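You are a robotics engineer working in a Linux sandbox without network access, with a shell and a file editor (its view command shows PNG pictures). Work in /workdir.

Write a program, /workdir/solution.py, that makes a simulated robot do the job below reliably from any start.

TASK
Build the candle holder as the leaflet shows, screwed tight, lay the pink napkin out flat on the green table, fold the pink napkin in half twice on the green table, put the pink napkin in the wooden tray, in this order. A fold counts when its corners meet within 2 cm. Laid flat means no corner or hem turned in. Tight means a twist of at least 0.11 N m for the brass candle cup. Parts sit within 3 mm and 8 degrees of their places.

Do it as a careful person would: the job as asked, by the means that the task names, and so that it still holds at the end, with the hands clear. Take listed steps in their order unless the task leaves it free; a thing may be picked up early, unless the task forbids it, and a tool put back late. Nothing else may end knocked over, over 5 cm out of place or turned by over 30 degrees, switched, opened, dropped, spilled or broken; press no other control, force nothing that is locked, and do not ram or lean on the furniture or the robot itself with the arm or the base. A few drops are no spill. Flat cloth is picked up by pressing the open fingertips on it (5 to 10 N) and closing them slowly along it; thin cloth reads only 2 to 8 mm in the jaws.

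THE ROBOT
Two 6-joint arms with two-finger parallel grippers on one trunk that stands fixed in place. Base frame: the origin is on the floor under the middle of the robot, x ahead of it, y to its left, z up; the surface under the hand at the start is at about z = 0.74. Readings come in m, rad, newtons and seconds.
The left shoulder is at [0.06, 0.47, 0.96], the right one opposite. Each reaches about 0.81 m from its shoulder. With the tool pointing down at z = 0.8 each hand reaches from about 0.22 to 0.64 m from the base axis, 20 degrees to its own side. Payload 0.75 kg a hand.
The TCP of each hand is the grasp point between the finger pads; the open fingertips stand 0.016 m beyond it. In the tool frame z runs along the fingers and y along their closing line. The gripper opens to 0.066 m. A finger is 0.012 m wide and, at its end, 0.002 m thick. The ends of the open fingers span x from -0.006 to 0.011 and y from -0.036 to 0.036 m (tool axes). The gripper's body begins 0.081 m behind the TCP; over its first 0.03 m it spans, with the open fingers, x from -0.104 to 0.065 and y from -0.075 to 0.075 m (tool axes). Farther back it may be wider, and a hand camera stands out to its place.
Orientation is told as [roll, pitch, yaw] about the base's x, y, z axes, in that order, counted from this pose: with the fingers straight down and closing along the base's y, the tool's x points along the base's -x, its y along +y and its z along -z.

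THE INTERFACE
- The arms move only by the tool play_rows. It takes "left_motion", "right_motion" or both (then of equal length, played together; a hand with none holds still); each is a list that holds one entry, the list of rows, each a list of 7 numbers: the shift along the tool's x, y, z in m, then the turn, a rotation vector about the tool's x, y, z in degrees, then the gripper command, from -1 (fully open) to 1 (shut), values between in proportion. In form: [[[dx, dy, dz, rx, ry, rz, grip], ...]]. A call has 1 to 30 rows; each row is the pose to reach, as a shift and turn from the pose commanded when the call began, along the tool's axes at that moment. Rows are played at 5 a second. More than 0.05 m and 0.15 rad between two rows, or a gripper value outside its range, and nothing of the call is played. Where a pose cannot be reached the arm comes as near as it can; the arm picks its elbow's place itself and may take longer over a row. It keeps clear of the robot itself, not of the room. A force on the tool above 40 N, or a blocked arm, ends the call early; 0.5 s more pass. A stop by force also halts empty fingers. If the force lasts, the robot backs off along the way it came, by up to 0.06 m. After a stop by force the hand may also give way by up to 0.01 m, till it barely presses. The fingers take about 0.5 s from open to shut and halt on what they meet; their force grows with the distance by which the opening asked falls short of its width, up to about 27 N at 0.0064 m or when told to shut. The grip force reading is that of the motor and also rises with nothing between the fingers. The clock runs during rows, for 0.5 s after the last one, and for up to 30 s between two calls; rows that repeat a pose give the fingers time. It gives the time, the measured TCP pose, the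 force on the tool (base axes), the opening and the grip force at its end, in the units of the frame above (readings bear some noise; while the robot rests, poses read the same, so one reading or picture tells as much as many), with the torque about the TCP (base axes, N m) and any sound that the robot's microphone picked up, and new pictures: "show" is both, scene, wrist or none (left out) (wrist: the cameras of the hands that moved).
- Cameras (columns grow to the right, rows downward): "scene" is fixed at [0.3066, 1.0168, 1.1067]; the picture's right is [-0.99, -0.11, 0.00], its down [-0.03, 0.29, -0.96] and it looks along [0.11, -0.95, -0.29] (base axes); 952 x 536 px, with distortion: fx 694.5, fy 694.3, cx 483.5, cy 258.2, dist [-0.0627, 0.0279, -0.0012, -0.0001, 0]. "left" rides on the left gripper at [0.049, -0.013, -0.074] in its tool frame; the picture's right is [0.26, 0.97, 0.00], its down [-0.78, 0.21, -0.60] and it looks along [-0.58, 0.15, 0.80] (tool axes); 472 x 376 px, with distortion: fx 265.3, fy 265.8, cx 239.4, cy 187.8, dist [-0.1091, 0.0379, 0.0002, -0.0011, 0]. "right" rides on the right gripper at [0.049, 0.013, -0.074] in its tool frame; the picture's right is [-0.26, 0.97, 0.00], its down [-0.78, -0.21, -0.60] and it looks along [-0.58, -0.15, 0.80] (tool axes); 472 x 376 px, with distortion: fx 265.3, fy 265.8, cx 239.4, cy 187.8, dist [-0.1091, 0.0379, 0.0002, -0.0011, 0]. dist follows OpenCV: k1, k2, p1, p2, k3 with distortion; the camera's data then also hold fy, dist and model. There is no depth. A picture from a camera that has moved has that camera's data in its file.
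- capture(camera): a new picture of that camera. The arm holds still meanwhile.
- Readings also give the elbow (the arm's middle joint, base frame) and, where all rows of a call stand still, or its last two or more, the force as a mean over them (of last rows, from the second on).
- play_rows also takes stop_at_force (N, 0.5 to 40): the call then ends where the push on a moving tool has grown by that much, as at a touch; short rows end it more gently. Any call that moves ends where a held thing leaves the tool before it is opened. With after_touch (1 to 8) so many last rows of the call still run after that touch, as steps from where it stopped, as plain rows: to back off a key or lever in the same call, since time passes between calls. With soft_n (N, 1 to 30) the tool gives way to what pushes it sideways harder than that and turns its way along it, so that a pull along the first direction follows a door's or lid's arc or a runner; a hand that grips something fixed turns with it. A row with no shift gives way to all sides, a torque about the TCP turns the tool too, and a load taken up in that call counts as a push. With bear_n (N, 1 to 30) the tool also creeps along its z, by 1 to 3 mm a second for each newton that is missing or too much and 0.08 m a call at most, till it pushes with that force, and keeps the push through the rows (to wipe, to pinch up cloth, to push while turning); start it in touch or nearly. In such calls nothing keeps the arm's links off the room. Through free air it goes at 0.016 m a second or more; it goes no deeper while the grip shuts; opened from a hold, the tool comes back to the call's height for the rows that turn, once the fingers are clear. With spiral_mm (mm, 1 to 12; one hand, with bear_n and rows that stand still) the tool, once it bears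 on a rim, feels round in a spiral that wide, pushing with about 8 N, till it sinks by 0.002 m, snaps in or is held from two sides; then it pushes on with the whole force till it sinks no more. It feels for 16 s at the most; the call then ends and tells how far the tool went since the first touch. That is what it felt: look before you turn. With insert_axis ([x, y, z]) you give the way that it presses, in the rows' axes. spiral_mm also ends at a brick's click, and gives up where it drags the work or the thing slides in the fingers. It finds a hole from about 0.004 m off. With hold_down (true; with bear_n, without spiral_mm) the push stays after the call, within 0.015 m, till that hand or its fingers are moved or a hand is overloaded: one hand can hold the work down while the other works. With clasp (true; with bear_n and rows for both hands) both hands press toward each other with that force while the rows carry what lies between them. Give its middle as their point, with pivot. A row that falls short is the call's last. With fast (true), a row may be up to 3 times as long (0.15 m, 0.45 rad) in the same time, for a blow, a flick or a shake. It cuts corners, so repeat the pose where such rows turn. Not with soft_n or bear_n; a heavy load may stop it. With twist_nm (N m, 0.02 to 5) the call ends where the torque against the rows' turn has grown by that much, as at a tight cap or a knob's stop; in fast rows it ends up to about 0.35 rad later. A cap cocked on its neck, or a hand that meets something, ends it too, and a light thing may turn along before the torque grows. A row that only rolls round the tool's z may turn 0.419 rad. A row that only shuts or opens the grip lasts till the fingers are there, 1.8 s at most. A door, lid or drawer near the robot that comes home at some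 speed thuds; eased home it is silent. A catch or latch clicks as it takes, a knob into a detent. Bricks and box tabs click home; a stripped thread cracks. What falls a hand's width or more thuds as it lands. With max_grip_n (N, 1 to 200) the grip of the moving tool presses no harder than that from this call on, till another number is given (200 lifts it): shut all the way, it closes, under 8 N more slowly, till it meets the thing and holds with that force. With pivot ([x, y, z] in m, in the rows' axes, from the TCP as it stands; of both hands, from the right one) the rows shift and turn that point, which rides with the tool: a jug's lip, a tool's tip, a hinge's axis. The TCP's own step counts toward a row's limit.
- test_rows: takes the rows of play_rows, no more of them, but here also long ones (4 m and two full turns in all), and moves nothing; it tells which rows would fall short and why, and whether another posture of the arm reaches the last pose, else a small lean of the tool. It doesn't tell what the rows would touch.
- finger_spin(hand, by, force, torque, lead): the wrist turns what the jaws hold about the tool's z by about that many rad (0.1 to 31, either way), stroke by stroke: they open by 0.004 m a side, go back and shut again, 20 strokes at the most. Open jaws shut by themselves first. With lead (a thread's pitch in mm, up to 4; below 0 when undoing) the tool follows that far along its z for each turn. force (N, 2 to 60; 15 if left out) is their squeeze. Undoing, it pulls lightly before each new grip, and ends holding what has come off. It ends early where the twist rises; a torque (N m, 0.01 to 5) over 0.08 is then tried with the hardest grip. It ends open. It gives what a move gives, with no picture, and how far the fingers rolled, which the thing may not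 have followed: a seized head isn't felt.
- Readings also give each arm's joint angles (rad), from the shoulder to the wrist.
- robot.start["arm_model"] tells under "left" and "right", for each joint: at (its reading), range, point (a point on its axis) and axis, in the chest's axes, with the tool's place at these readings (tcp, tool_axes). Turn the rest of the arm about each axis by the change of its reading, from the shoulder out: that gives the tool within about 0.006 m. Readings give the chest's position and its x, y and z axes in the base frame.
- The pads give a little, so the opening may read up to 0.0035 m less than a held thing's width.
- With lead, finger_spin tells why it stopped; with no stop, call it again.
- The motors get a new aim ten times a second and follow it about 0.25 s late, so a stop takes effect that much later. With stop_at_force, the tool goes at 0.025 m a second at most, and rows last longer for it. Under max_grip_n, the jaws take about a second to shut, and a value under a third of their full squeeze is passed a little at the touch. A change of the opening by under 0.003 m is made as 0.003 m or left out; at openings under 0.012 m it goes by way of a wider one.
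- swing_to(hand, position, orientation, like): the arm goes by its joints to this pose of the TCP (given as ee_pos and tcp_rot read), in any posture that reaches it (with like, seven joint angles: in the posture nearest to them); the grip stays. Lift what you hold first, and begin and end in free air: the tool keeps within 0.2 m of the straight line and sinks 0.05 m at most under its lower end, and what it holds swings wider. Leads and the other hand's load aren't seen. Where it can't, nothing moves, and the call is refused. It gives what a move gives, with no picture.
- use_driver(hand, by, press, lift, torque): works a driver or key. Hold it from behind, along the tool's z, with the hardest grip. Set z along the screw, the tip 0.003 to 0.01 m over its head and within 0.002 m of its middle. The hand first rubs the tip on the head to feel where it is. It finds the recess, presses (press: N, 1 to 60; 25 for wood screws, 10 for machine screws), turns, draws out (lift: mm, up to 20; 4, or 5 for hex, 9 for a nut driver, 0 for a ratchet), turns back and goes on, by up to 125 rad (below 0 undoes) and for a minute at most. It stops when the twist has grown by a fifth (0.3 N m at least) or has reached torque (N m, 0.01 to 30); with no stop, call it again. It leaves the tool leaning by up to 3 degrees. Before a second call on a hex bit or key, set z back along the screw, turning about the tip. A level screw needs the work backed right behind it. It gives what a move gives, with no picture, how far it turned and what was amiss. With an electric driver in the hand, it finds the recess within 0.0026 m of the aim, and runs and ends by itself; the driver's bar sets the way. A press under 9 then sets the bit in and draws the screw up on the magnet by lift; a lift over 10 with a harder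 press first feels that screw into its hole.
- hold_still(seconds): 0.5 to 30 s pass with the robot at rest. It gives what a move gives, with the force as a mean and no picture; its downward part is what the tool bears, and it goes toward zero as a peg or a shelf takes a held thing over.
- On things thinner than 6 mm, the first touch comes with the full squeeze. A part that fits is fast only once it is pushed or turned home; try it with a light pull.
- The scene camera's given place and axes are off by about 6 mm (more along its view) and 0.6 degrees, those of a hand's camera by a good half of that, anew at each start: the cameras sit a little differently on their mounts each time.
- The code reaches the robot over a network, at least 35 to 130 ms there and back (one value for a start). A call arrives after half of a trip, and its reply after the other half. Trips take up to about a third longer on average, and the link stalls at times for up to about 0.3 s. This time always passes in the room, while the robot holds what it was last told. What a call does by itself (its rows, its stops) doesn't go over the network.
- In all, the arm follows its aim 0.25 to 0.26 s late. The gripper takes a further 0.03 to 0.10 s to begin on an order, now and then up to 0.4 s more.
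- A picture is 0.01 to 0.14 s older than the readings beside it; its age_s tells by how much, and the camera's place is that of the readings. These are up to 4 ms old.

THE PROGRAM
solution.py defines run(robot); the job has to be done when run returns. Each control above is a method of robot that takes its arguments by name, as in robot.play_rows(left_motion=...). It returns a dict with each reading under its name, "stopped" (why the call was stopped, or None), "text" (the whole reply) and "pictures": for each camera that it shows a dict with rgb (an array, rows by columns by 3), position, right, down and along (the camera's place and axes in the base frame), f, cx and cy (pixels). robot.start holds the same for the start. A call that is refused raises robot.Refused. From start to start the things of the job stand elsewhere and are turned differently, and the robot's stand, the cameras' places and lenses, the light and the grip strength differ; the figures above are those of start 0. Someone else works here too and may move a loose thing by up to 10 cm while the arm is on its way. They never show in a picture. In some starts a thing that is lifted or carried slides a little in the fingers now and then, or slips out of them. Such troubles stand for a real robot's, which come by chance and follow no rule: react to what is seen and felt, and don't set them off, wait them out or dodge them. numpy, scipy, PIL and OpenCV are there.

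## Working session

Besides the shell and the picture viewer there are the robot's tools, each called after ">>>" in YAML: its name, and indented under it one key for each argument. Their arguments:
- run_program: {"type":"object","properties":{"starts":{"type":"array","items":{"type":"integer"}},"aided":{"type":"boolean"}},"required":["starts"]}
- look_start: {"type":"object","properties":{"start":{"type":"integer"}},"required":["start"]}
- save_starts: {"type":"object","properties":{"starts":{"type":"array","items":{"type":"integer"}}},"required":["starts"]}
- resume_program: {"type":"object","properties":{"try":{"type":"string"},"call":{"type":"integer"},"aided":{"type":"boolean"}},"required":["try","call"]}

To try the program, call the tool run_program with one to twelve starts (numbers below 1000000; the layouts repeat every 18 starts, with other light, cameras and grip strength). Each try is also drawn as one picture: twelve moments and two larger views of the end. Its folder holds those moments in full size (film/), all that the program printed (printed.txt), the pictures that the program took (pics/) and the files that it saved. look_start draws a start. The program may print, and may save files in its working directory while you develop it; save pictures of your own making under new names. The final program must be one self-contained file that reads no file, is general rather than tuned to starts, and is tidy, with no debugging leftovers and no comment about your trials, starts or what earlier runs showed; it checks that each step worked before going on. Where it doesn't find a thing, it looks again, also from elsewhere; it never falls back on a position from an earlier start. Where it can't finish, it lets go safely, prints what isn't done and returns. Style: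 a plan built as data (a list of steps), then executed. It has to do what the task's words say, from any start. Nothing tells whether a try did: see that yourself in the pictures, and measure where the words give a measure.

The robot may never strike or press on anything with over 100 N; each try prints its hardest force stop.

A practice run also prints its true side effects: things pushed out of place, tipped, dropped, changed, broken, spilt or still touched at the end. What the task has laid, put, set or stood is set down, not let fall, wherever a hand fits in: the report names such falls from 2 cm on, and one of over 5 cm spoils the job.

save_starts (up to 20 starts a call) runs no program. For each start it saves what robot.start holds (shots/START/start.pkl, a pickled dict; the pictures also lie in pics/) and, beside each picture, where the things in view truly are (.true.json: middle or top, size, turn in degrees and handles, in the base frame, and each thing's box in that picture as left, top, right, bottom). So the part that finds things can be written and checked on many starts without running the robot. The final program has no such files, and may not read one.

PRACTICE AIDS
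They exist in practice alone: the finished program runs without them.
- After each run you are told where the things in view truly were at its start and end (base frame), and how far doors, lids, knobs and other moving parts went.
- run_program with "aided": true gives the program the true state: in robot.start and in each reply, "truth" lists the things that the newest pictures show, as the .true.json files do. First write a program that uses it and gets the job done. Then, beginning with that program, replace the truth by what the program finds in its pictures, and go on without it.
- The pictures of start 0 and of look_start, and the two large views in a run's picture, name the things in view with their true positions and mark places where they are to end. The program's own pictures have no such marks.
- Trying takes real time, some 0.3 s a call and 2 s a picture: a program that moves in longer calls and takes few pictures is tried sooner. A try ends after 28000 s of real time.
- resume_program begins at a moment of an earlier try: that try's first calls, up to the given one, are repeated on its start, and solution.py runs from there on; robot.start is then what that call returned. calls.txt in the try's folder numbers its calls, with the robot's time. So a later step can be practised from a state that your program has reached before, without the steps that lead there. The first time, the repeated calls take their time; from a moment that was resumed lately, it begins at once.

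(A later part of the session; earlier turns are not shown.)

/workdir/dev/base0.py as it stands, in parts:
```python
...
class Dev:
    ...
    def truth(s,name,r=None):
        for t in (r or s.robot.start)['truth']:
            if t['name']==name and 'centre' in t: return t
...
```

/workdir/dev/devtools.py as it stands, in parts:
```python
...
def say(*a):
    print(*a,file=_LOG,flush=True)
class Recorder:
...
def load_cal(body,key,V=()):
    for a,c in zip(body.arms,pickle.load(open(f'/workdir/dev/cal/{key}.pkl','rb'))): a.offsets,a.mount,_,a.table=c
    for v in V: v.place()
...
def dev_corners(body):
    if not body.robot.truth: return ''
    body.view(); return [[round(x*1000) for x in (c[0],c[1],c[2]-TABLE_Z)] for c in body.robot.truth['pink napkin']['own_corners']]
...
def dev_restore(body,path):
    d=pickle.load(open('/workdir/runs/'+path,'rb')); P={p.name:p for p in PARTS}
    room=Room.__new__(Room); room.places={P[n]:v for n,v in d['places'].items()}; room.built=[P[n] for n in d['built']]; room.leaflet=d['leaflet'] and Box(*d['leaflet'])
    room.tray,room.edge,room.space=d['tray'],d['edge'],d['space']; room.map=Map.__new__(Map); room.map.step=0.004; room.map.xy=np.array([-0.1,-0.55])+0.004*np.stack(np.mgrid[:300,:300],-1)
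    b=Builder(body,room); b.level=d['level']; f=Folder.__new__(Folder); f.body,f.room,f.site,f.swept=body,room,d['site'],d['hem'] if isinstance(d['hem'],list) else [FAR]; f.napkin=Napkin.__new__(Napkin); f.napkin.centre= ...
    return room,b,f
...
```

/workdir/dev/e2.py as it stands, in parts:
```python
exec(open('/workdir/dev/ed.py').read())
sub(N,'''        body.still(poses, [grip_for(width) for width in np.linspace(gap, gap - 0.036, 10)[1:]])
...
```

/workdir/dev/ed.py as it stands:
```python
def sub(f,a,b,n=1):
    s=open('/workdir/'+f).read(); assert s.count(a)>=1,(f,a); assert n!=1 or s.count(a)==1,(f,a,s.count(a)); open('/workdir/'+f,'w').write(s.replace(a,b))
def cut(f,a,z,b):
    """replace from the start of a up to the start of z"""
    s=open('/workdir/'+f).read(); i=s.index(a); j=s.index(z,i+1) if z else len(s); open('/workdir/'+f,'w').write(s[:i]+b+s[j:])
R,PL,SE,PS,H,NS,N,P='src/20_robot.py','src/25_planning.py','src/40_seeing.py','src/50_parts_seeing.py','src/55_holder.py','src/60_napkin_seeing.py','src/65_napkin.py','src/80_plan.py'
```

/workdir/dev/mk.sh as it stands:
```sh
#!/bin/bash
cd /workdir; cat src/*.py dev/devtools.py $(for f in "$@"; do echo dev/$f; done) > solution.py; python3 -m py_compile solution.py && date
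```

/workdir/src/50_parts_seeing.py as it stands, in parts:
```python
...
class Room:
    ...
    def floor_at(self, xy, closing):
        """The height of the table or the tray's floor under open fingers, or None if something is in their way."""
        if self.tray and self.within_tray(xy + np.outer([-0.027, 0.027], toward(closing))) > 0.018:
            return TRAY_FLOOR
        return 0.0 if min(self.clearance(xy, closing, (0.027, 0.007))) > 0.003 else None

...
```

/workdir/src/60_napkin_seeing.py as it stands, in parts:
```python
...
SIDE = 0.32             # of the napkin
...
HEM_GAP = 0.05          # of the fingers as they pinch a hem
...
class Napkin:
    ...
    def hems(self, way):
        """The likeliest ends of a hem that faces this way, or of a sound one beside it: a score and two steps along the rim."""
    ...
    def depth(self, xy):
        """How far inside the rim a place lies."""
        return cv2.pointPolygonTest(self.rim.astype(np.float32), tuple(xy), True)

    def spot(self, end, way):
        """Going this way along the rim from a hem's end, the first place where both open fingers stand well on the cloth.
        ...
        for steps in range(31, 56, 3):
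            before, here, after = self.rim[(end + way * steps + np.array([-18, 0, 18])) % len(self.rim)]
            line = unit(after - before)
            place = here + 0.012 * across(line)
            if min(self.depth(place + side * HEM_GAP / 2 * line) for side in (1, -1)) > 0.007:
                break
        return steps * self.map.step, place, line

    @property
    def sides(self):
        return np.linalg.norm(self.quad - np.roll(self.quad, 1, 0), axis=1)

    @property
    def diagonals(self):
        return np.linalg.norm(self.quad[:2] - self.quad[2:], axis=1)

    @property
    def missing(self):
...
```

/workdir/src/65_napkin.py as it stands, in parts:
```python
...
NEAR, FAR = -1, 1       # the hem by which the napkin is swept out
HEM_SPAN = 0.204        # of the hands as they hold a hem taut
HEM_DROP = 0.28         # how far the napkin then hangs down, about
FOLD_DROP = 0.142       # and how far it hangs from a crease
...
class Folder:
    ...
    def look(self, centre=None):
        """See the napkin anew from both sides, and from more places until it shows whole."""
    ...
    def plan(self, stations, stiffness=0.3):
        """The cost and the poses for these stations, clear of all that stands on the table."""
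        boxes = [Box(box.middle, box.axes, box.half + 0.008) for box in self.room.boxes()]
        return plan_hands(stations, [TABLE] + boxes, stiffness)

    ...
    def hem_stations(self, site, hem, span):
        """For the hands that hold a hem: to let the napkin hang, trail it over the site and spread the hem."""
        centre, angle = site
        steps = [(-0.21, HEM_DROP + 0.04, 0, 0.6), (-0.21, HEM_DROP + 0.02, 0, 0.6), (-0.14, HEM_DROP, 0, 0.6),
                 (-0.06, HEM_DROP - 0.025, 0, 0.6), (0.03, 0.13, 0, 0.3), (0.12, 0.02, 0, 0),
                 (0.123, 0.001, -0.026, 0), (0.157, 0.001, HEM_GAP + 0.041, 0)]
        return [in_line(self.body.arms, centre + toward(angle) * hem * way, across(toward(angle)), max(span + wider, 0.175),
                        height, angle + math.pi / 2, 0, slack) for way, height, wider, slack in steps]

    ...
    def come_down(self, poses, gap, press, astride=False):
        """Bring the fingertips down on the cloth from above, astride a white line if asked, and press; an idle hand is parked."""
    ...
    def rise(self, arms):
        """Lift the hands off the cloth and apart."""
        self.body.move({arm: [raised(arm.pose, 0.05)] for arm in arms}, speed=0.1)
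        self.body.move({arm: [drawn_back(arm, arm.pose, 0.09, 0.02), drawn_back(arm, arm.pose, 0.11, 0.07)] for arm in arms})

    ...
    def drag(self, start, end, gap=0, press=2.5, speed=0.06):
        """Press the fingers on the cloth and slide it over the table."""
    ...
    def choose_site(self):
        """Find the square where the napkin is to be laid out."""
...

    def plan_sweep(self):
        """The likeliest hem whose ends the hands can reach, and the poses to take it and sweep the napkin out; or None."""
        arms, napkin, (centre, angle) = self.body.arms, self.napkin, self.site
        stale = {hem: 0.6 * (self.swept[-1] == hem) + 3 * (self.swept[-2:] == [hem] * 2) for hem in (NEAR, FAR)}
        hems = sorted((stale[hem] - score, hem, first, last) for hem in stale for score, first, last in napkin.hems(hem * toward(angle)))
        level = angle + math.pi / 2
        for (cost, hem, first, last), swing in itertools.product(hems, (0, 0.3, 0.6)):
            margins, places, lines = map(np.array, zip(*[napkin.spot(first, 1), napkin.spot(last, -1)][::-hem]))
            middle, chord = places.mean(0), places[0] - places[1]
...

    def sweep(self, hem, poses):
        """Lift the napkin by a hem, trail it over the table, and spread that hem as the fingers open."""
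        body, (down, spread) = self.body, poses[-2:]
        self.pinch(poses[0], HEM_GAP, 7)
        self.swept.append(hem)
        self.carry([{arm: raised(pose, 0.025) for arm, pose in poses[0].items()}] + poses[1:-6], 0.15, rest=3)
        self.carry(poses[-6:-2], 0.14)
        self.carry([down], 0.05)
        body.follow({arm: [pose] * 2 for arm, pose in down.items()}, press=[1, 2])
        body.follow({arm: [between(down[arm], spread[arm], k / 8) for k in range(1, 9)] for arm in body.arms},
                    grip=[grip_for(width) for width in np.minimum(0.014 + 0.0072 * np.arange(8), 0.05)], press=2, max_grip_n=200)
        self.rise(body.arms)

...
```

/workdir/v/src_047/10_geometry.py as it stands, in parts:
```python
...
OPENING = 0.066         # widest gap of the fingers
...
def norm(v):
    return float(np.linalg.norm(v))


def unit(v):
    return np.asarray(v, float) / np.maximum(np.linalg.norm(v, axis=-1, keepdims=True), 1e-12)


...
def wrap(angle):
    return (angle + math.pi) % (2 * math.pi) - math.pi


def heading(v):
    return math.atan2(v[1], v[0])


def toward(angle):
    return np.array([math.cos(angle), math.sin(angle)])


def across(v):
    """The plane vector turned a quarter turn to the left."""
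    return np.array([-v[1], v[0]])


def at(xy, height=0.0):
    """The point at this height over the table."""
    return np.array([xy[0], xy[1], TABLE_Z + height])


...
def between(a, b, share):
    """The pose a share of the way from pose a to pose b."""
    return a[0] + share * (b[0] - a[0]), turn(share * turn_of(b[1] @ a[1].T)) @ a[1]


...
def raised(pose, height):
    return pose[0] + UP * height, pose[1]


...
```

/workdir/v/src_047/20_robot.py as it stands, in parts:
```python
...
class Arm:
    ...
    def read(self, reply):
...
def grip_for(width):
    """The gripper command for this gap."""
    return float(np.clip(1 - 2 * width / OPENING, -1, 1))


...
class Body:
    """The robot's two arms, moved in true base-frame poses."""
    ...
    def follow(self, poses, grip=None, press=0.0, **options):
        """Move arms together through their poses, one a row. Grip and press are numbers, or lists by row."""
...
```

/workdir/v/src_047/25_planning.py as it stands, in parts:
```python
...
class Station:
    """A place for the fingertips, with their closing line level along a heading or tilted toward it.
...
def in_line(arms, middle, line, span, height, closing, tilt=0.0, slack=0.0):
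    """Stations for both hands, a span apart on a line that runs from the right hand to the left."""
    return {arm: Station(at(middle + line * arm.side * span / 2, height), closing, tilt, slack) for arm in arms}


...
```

View /workdir/v/a.png

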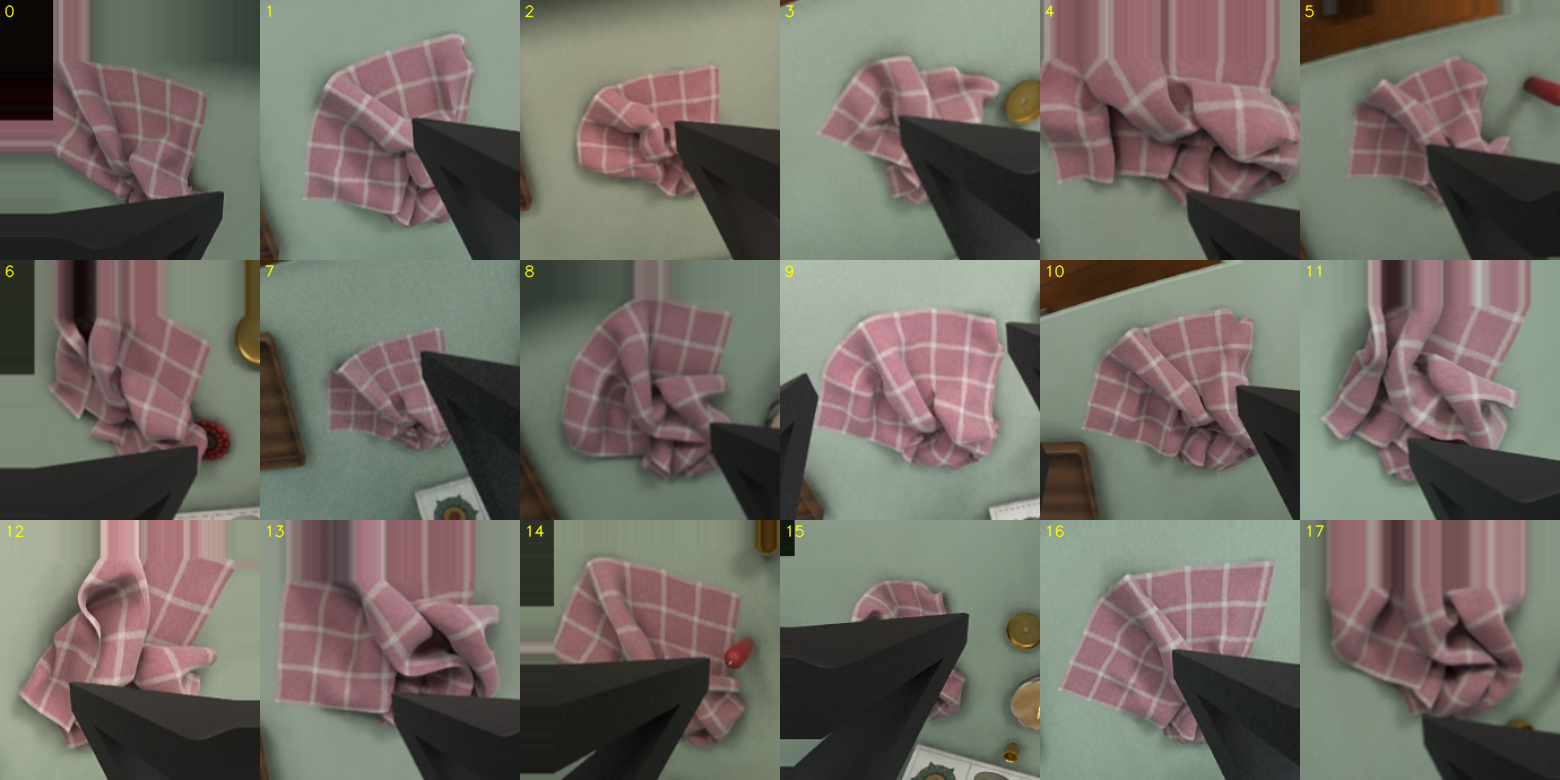

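```bash
cd /workdir; cp -r src v/src_048; cat > /tmp/e1.py <<'E'
exec(open('/workdir/dev/ed.py').read())
sub(N,'''        centre, angle = site
        steps = [(-0.21, HEM_DROP + 0.04, 0, 0.6), (-0.21, HEM_DROP + 0.02, 0, 0.6), (-0.14, HEM_DROP, 0, 0.6),
                 (-0.06, HEM_DROP - 0.025, 0, 0.6), (0.03, 0.13, 0, 0.3), (0.12, 0.02, 0, 0),
''','''        (centre, angle), back = site, -RUN_UP[hem]
        steps = [(back, HEM_DROP + 0.02, 0, 0.6), (back, HEM_DROP, 0, 0.6), (back + 0.03, HEM_DROP - 0.035, 0, 0.6),
                 (back + 0.1, HEM_DROP - 0.075, 0, 0.6), (0.01, 0.12, 0, 0.3), (0.12, 0.02, 0, 0),
''')
sub(N,'HEM_DROP = 0.28         # how far the napkin then hangs down, about','''HEM_DROP = 0.3          # how far the napkin then hangs down, about
RUN_UP = {NEAR: 0.235, FAR: 0.21}       # how far behind the middle of its site it hangs''')
cut(N,'    def plan_sweep(self):','    def sweep(self, hem, poses):','''    def hems(self):
        """What may be hems, the likeliest first: a cost, the way it faces and the steps along the rim to its ends."""
        stale = {hem: 0.6 * (self.swept[-1] == hem) + 3 * (self.swept[-2:] == [hem] * 2) for hem in (NEAR, FAR)}
        return sorted((stale[hem] - score, hem, first, last) for hem in stale
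                      for score, first, last in self.napkin.hems(hem * toward(self.site[1])))

    def plan_sweep(self, hems, over=False):
        """The way and the poses to sweep the napkin out, or over, by the first of these hems that is in reach; or None."""
        arms, napkin, (centre, angle) = self.body.arms, self.napkin, self.site
        level = angle + math.pi / 2
        for (cost, hem, first, last), swing in itertools.product(hems, (0, 0.3, 0.6)):
            margins, places, lines = napkin.spots(first, last, hem)
            middle, chord, way = places.mean(0), places[0] - places[1], -hem if over else hem
            turned = wrap(heading(chord) - level)
            askew = turned + np.array([wrap(heading(hem * line) - heading(chord)) for line in lines])
            askew -= np.clip(askew, -swing, swing)
            stations = [{arm: Station(at(xy, 0.001), level + own) for arm, xy, own in zip(arms, places, askew)}]
            if any(self.room.floor_at(xy, level + own) != 0 for xy, own in zip(places, askew)) or not self.plan(stations)[1]:
                continue
            span = np.clip(min((last - first) * napkin.map.step + 0.013, SIDE) - margins.sum() - HEM_GAP, 0.175, HEM_SPAN)
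            start, end = middle - 0.015 * hem * toward(angle + turned), (middle + centre - 0.21 * way * toward(angle)) / 2
            for share, slack in ((0, 0.45), (0.5, 0.6), (1, 0.6)):
                wide = span + (1 - share) * min(norm(chord) + 0.02 - span, 0)
                stations.append(in_line(arms, start + share * (end - start), toward(level + (1 - share) * turned), wide, 0.07 + 0.2 * share, 0, 0, slack))
                for arm, own in zip(arms, askew):
                    stations[-1][arm].closing = level + (1 - share) * (own + turned) / 2
            poses = self.plan(stations + self.hem_stations(self.site, way, span))[1]
            if poses:
                say("W sweep", hem, last - first, swing, round(turned, 2), round(-cost, 2), (1000 * margins).round().astype(int).tolist(), *places, "over" * over)
                for arm, own in zip(arms, askew):      # a leaning hand holds the pinched ridge up or down
                    ridge = poses[0][arm][1].T @ np.r_[across(hem * toward(level + own)), 0]
                    for held in poses[-7:-4]:
                        held[arm] = raised(held[arm], -0.032 * (held[arm][1] @ ridge)[2])
                return way, poses
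        return None

    def stretch(self, hem, first, last):
        """Draw the ends of a hem apart and more nearly abreast, so that both hands can take it."""
        left, right = self.napkin.spots(first, last, hem)[1]
        middle, line = (left + right) / 2, unit(left - right)
        for share in (0.5, 0):
            turned = heading(line) + share * wrap(self.site[1] + math.pi / 2 - heading(line))
            ends = [(middle, line, norm(left - right)), (middle - 0.025 * hem * across(line), toward(turned), 0.225)]
            if poses := self.plan([in_line(self.body.arms, *end, 0.001, math.pi / 2, 0, 0.6) for end in ends])[1]:
                say("W stretch", left, right, share)
                return self.drag(*poses)

    def stroke(self, xy, way):
        """Hold the napkin down with one finger, and stroke it out this way past a place with the other."""
        for swing in (0, -0.3, 0.3):
            line = toward(heading(way) + swing)
            poses = min((self.plan([{arm: Station(at(xy - inset * line, 0.001), heading(line))} for inset in (0.04, 0.009)], 20)
                         for arm in self.body.arms), key=lambda plan: plan[0])[1]
            if poses:
                say("W stroke", xy, way, swing)
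                start, end = poses
                self.come_down(start, 0.004, 2.5)
                self.body.follow({arm: [between(start[arm], end[arm], k / 8) for k in range(1, 9)] for arm in start},
                                 grip=[grip_for(width) for width in np.linspace(0.012, OPENING, 8)], press=2.5)
                return self.rise(start)

''')
sub(NS,'''    @property
    def sides(self):''','''    def spots(self, first, last, hem):
        """The same for both ends of a hem, that of the left hand first."""
        return [np.array(own) for own in zip(*[self.spot(first, 1), self.spot(last, -1)][::-hem])]

    @property
    def sides(self):''')
E
python3 /tmp/e1.py; cat dev/ed.py; cat > dev/z7.py <<'E'
def blunt(f):
    n=f.napkin; t=np.array(f.body.robot.truth['pink napkin']['own_corners'])[3,:2]; k=np.linalg.norm(n.quad-t,axis=1).argmin()
    q=n.quad; M=q[k-1]+q[k-3]-q[k-2]; R=n.rim[np.linalg.norm(n.rim-M,axis=1).argmin()]; say('W blunt',k,M,R,round(1000*n.depth(t))); return R,unit(M-q[k-2]),n.depth(t)>0.008
def inward(f,xy,way,press):
    poses=min((f.plan([{arm:Station(at(xy-inset*way,0.001),heading(way))} for inset in (0.037,0.06)],20) for arm in f.body.arms),key=lambda p:p[0])[1]
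    start,end=poses; f.come_down(start,0.06,press)
    f.body.follow({arm:[between(start[arm],end[arm],k/10) for k in range(1,11)] for arm in start},grip=[grip_for(w) for w in np.linspace(0.056,0.014,10)],press=press)
    say('W in',dev_corners(f.body)); f.rise(start)
def experiment(robot):
    robot=Recorder(robot); body=Body(robot); load_cal(body,'1'); room,b,f=dev_restore(body,'044_start1/state045.pkl'); f.choose_site()
    f.look(np.array([0.45,0])); R,way,t=blunt(f)
    inward(f,R,way,8); f.look(); R,way,t=blunt(f)
    if not t: return
    f.swept=[NEAR,NEAR]; f.sweep(*f.plan_sweep([h for h in f.hems() if h[1]==FAR],True)); f.look(); R,way,t=blunt(f)
    f.stroke(R,way); f.look(); R,way,t=blunt(f)
    f.sweep(*f.plan_sweep(f.hems())); f.look()
def run(robot):
    experiment(robot)
E
dev/mk.sh z2.py z7.py; head -3 runs/046_start1/calls.txt; cat runs/046_start1/printed.txt | head; grep -n '^LOOK' runs/044_start1/dev.txt | cut -c1-60 | head -8; cat dev/fake.py | head -60
```

```text
def sub(f,a,b,n=1):
    s=open('/workdir/'+f).read(); assert s.count(a)>=1,(f,a); assert n!=1 or s.count(a)==1,(f,a,s.count(a)); open('/workdir/'+f,'w').write(s.replace(a,b))
def cut(f,a,z,b):
    """replace from the start of a up to the start of z"""
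    s=open('/workdir/'+f).read(); i=s.index(a); j=s.index(z,i+1) if z else len(s); open('/workdir/'+f,'w').write(s[:i]+b+s[j:])
R,PL,SE,PS,H,NS,N,P='src/20_robot.py','src/25_planning.py','src/40_seeing.py','src/50_parts_seeing.py','src/55_holder.py','src/60_napkin_seeing.py','src/65_napkin.py','src/80_plan.py'
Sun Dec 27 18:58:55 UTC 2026
1 2.0 s play_rows
2 2.1 s capture
3 2.2 s capture
53:LOOK 48 rt 145 area 0.355 [211. 126. 163. 199.] [248. 239
80:LOOK 69 rt 298 area 0.969 [321. 283. 316. 303.] [416. 449
98:LOOK 81 rt 340 area 0.971 [315. 280. 317. 312.] [431. 434
116:LOOK 93 rt 375 area 0.959 [312. 277. 316. 311.] [431. 42
134:LOOK 105 rt 412 area 0.977 [317. 282. 316. 311.] [425. 4
152:LOOK 117 rt 451 area 0.97 [323. 280. 317. 310.] [433. 43
179:LOOK 138 rt 579 area 0.972 [317. 271. 319. 307.] [428. 4
197:LOOK 150 rt 623 area 0.951 [310. 278. 315. 307.] [432. 4
"""Dry run: python3 fake.py RUN  -> runs solution.py's run() on a kinematic robot over a flat picture of that run's table."""
import sys, os, shutil
run=sys.argv[1]; key=run.split('_start')[1]
d=f'/workdir/v/fake_start{key}'; shutil.rmtree(d,ignore_errors=True); os.makedirs(d); os.chdir(d)
if os.environ.get('QUIET'): open('.link','w')
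exec(open('/workdir/solution.py').read().replace("def run(robot)","def run_(robot)"))
Lg,B0,V0=logged_views('/workdir/runs/'+run); load_cal(B0,key,V0)
wv=[v for v in V0 if v.arm]
sel=[v for v in wv if str(v.n) in sys.argv[2].split(',')] if len(sys.argv)>2 else wv[-2:]
TOP=Map(sel,(0.45,0.1),0.55); TINT=np.where(TOP.known[...,None],TOP.tint,0).astype(np.float32)
class Fake:
    class Refused(Exception): pass
    def __init__(s):
        s.start=Lg[0][2]; s.b=Body(Replay(s.start)); load_cal(s.b,key); s.r=dict(s.start); s.t=0
        s.cmd={a:a.chain(a.q+a.sag(a.q))[2:] for a in s.b.arms}; s.v0={a:[v for v in wv if v.cam==a.name][0] for a in s.b.arms}
        s.truth=sel[-1].truth; s.slack={a:np.zeros(6) for a in s.b.arms}; s.qc={a:a.q+a.sag(a.q) for a in s.b.arms}
    def put(s,a,pos,rot,grip):
        qc=a.solve(pos,rot,s.qc[a]); p,r=a.chain(qc)[2:]
        if norm(p-pos)>0.003: print('!!! short',a.name,pos,norm(p-pos))
        if (qc<a.limits[:,0]).any() or (qc>a.limits[:,1]).any(): print('!!! limit',a.name,qc)
        if pos[2]<0.9 and (pos[0]<0.215 or hand_box((pos+UP*0.012,rot)).gap(STAND)<-0.02): print('!!! stand',a.name,pos)
        s.slack[a]=np.clip(s.slack[a]+qc-s.qc[a],-1.2*a.STICK,1.2*a.STICK); s.qc[a]=qc
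        q=qc-a.sag(qc)-s.slack[a]; p,r=a.chain(q)[2:]
        low=a.chain(q+a.offsets); low=(low[2]+TIP*low[3][:,2])[2]-TABLE_Z
        if low<0: q=a.solve(p-UP*low,r,q); p,r=a.chain(q)[2:]
        m=r@DOWN.T; j=np.array(s.r[a.name+'_joint angles'],float); j[a.JOINTS]=q
        s.r.update({a.name+'_ee_pos':list(p.round(4)),a.name+'_tcp_rot':[math.atan2(m[2,1],m[2,2]),-math.asin(m[2,0]),math.atan2(m[1,0],m[0,0])],a.name+'_joint angles':list(j),a.name+'_width':round(max((1-grip)/2*OPENING,0.002),4)})
        a.read(s.r)
    def reply(s,**kw):
        return {**s.r,'t':s.t,'stopped':None,'text':'','pictures':{},'truth':list(s.truth.values()),**kw}
    def play_rows(s,**kw):
        M={a:np.array(kw[a.name+'_motion'][0]) for a in s.b.arms if a.name+'_motion' in kw}; n=len(next(iter(M.values())))
        assert 1<=n<=30 and all(len(m)==n for m in M.values())
        for a,m in M.items():
            dd=np.diff(np.r_[np.zeros((1,7)),m],axis=0)
            if np.linalg.norm(dd[:,:3],axis=1).max()>0.05 or (np.linalg.norm(np.radians(dd[:,3:6]),axis=1).max()>0.15 and np.abs(m[:,:5]).max()>0): print('!!! REFUSED',np.linalg.norm(dd[:,:3],axis=1).max(),np.linalg.norm(np.radians(dd[:,3:6]),axis=1).max())
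        c0=dict(s.cmd); worst=9
        for k in range(n):
            for a,m in M.items():
                s.cmd[a]=(c0[a][0]+c0[a][1]@m[k,:3],c0[a][1]@turn(np.radians(m[k,3:6]))); s.put(a,*s.cmd[a],m[k,6])
            worst=min(worst,hand_box(s.b.left.pose).gap(hand_box(s.b.right.pose)))
        if worst<0.005: print('!!! hands gap',worst)
        if 'bear_n' in kw:
            for a,m in M.items():
                s.cmd[a]=(s.cmd[a][0]-UP*min(0.08,a.tip[2]-TABLE_Z+0.008),s.cmd[a][1]); s.put(a,*s.cmd[a],m[-1,6])
        s.t+=0.5+0.2*n
        return s.reply()
    def hold_still(s,seconds): s.t+=seconds; return s.reply()
    def capture(s,camera):
        p=dict([v for v in V0 if v.cam==camera][0].raw)
        if camera!='scene':
            a=s.b.left if camera=='left' else s.b.right; v=s.v0[a]; tcp,tool=v.joints[2:]; pos,rot=a.chain(a.q)[2:]; T=rot@tool.T
            p['position']=pos+T@(v.told[0]-tcp); p['right'],p['down'],p['along']=(T@v.told[1]).T
            w=View(p,a); g=w.ground(np.stack(np.meshgrid(np.arange(w.size[0]),np.arange(w.size[1])),-1).astype(float))
            px=((g[...,:2]-TOP.origin)/TOP.step).astype(np.float32); t=cv2.remap(TINT,px[...,1],px[...,0],cv2.INTER_LINEAR)+a.table
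            gg=t[...,2]-(t[...,0]+t[...,1])/3; im=np.clip(np.exp(np.dstack([gg+t[...,0],gg,gg+t[...,1]]))-4,0,255).astype(np.uint8); im[finger_mask(w,0)]=30; p['rgb']=im
        return s.reply(pictures={camera:p})
run_(Fake())
```

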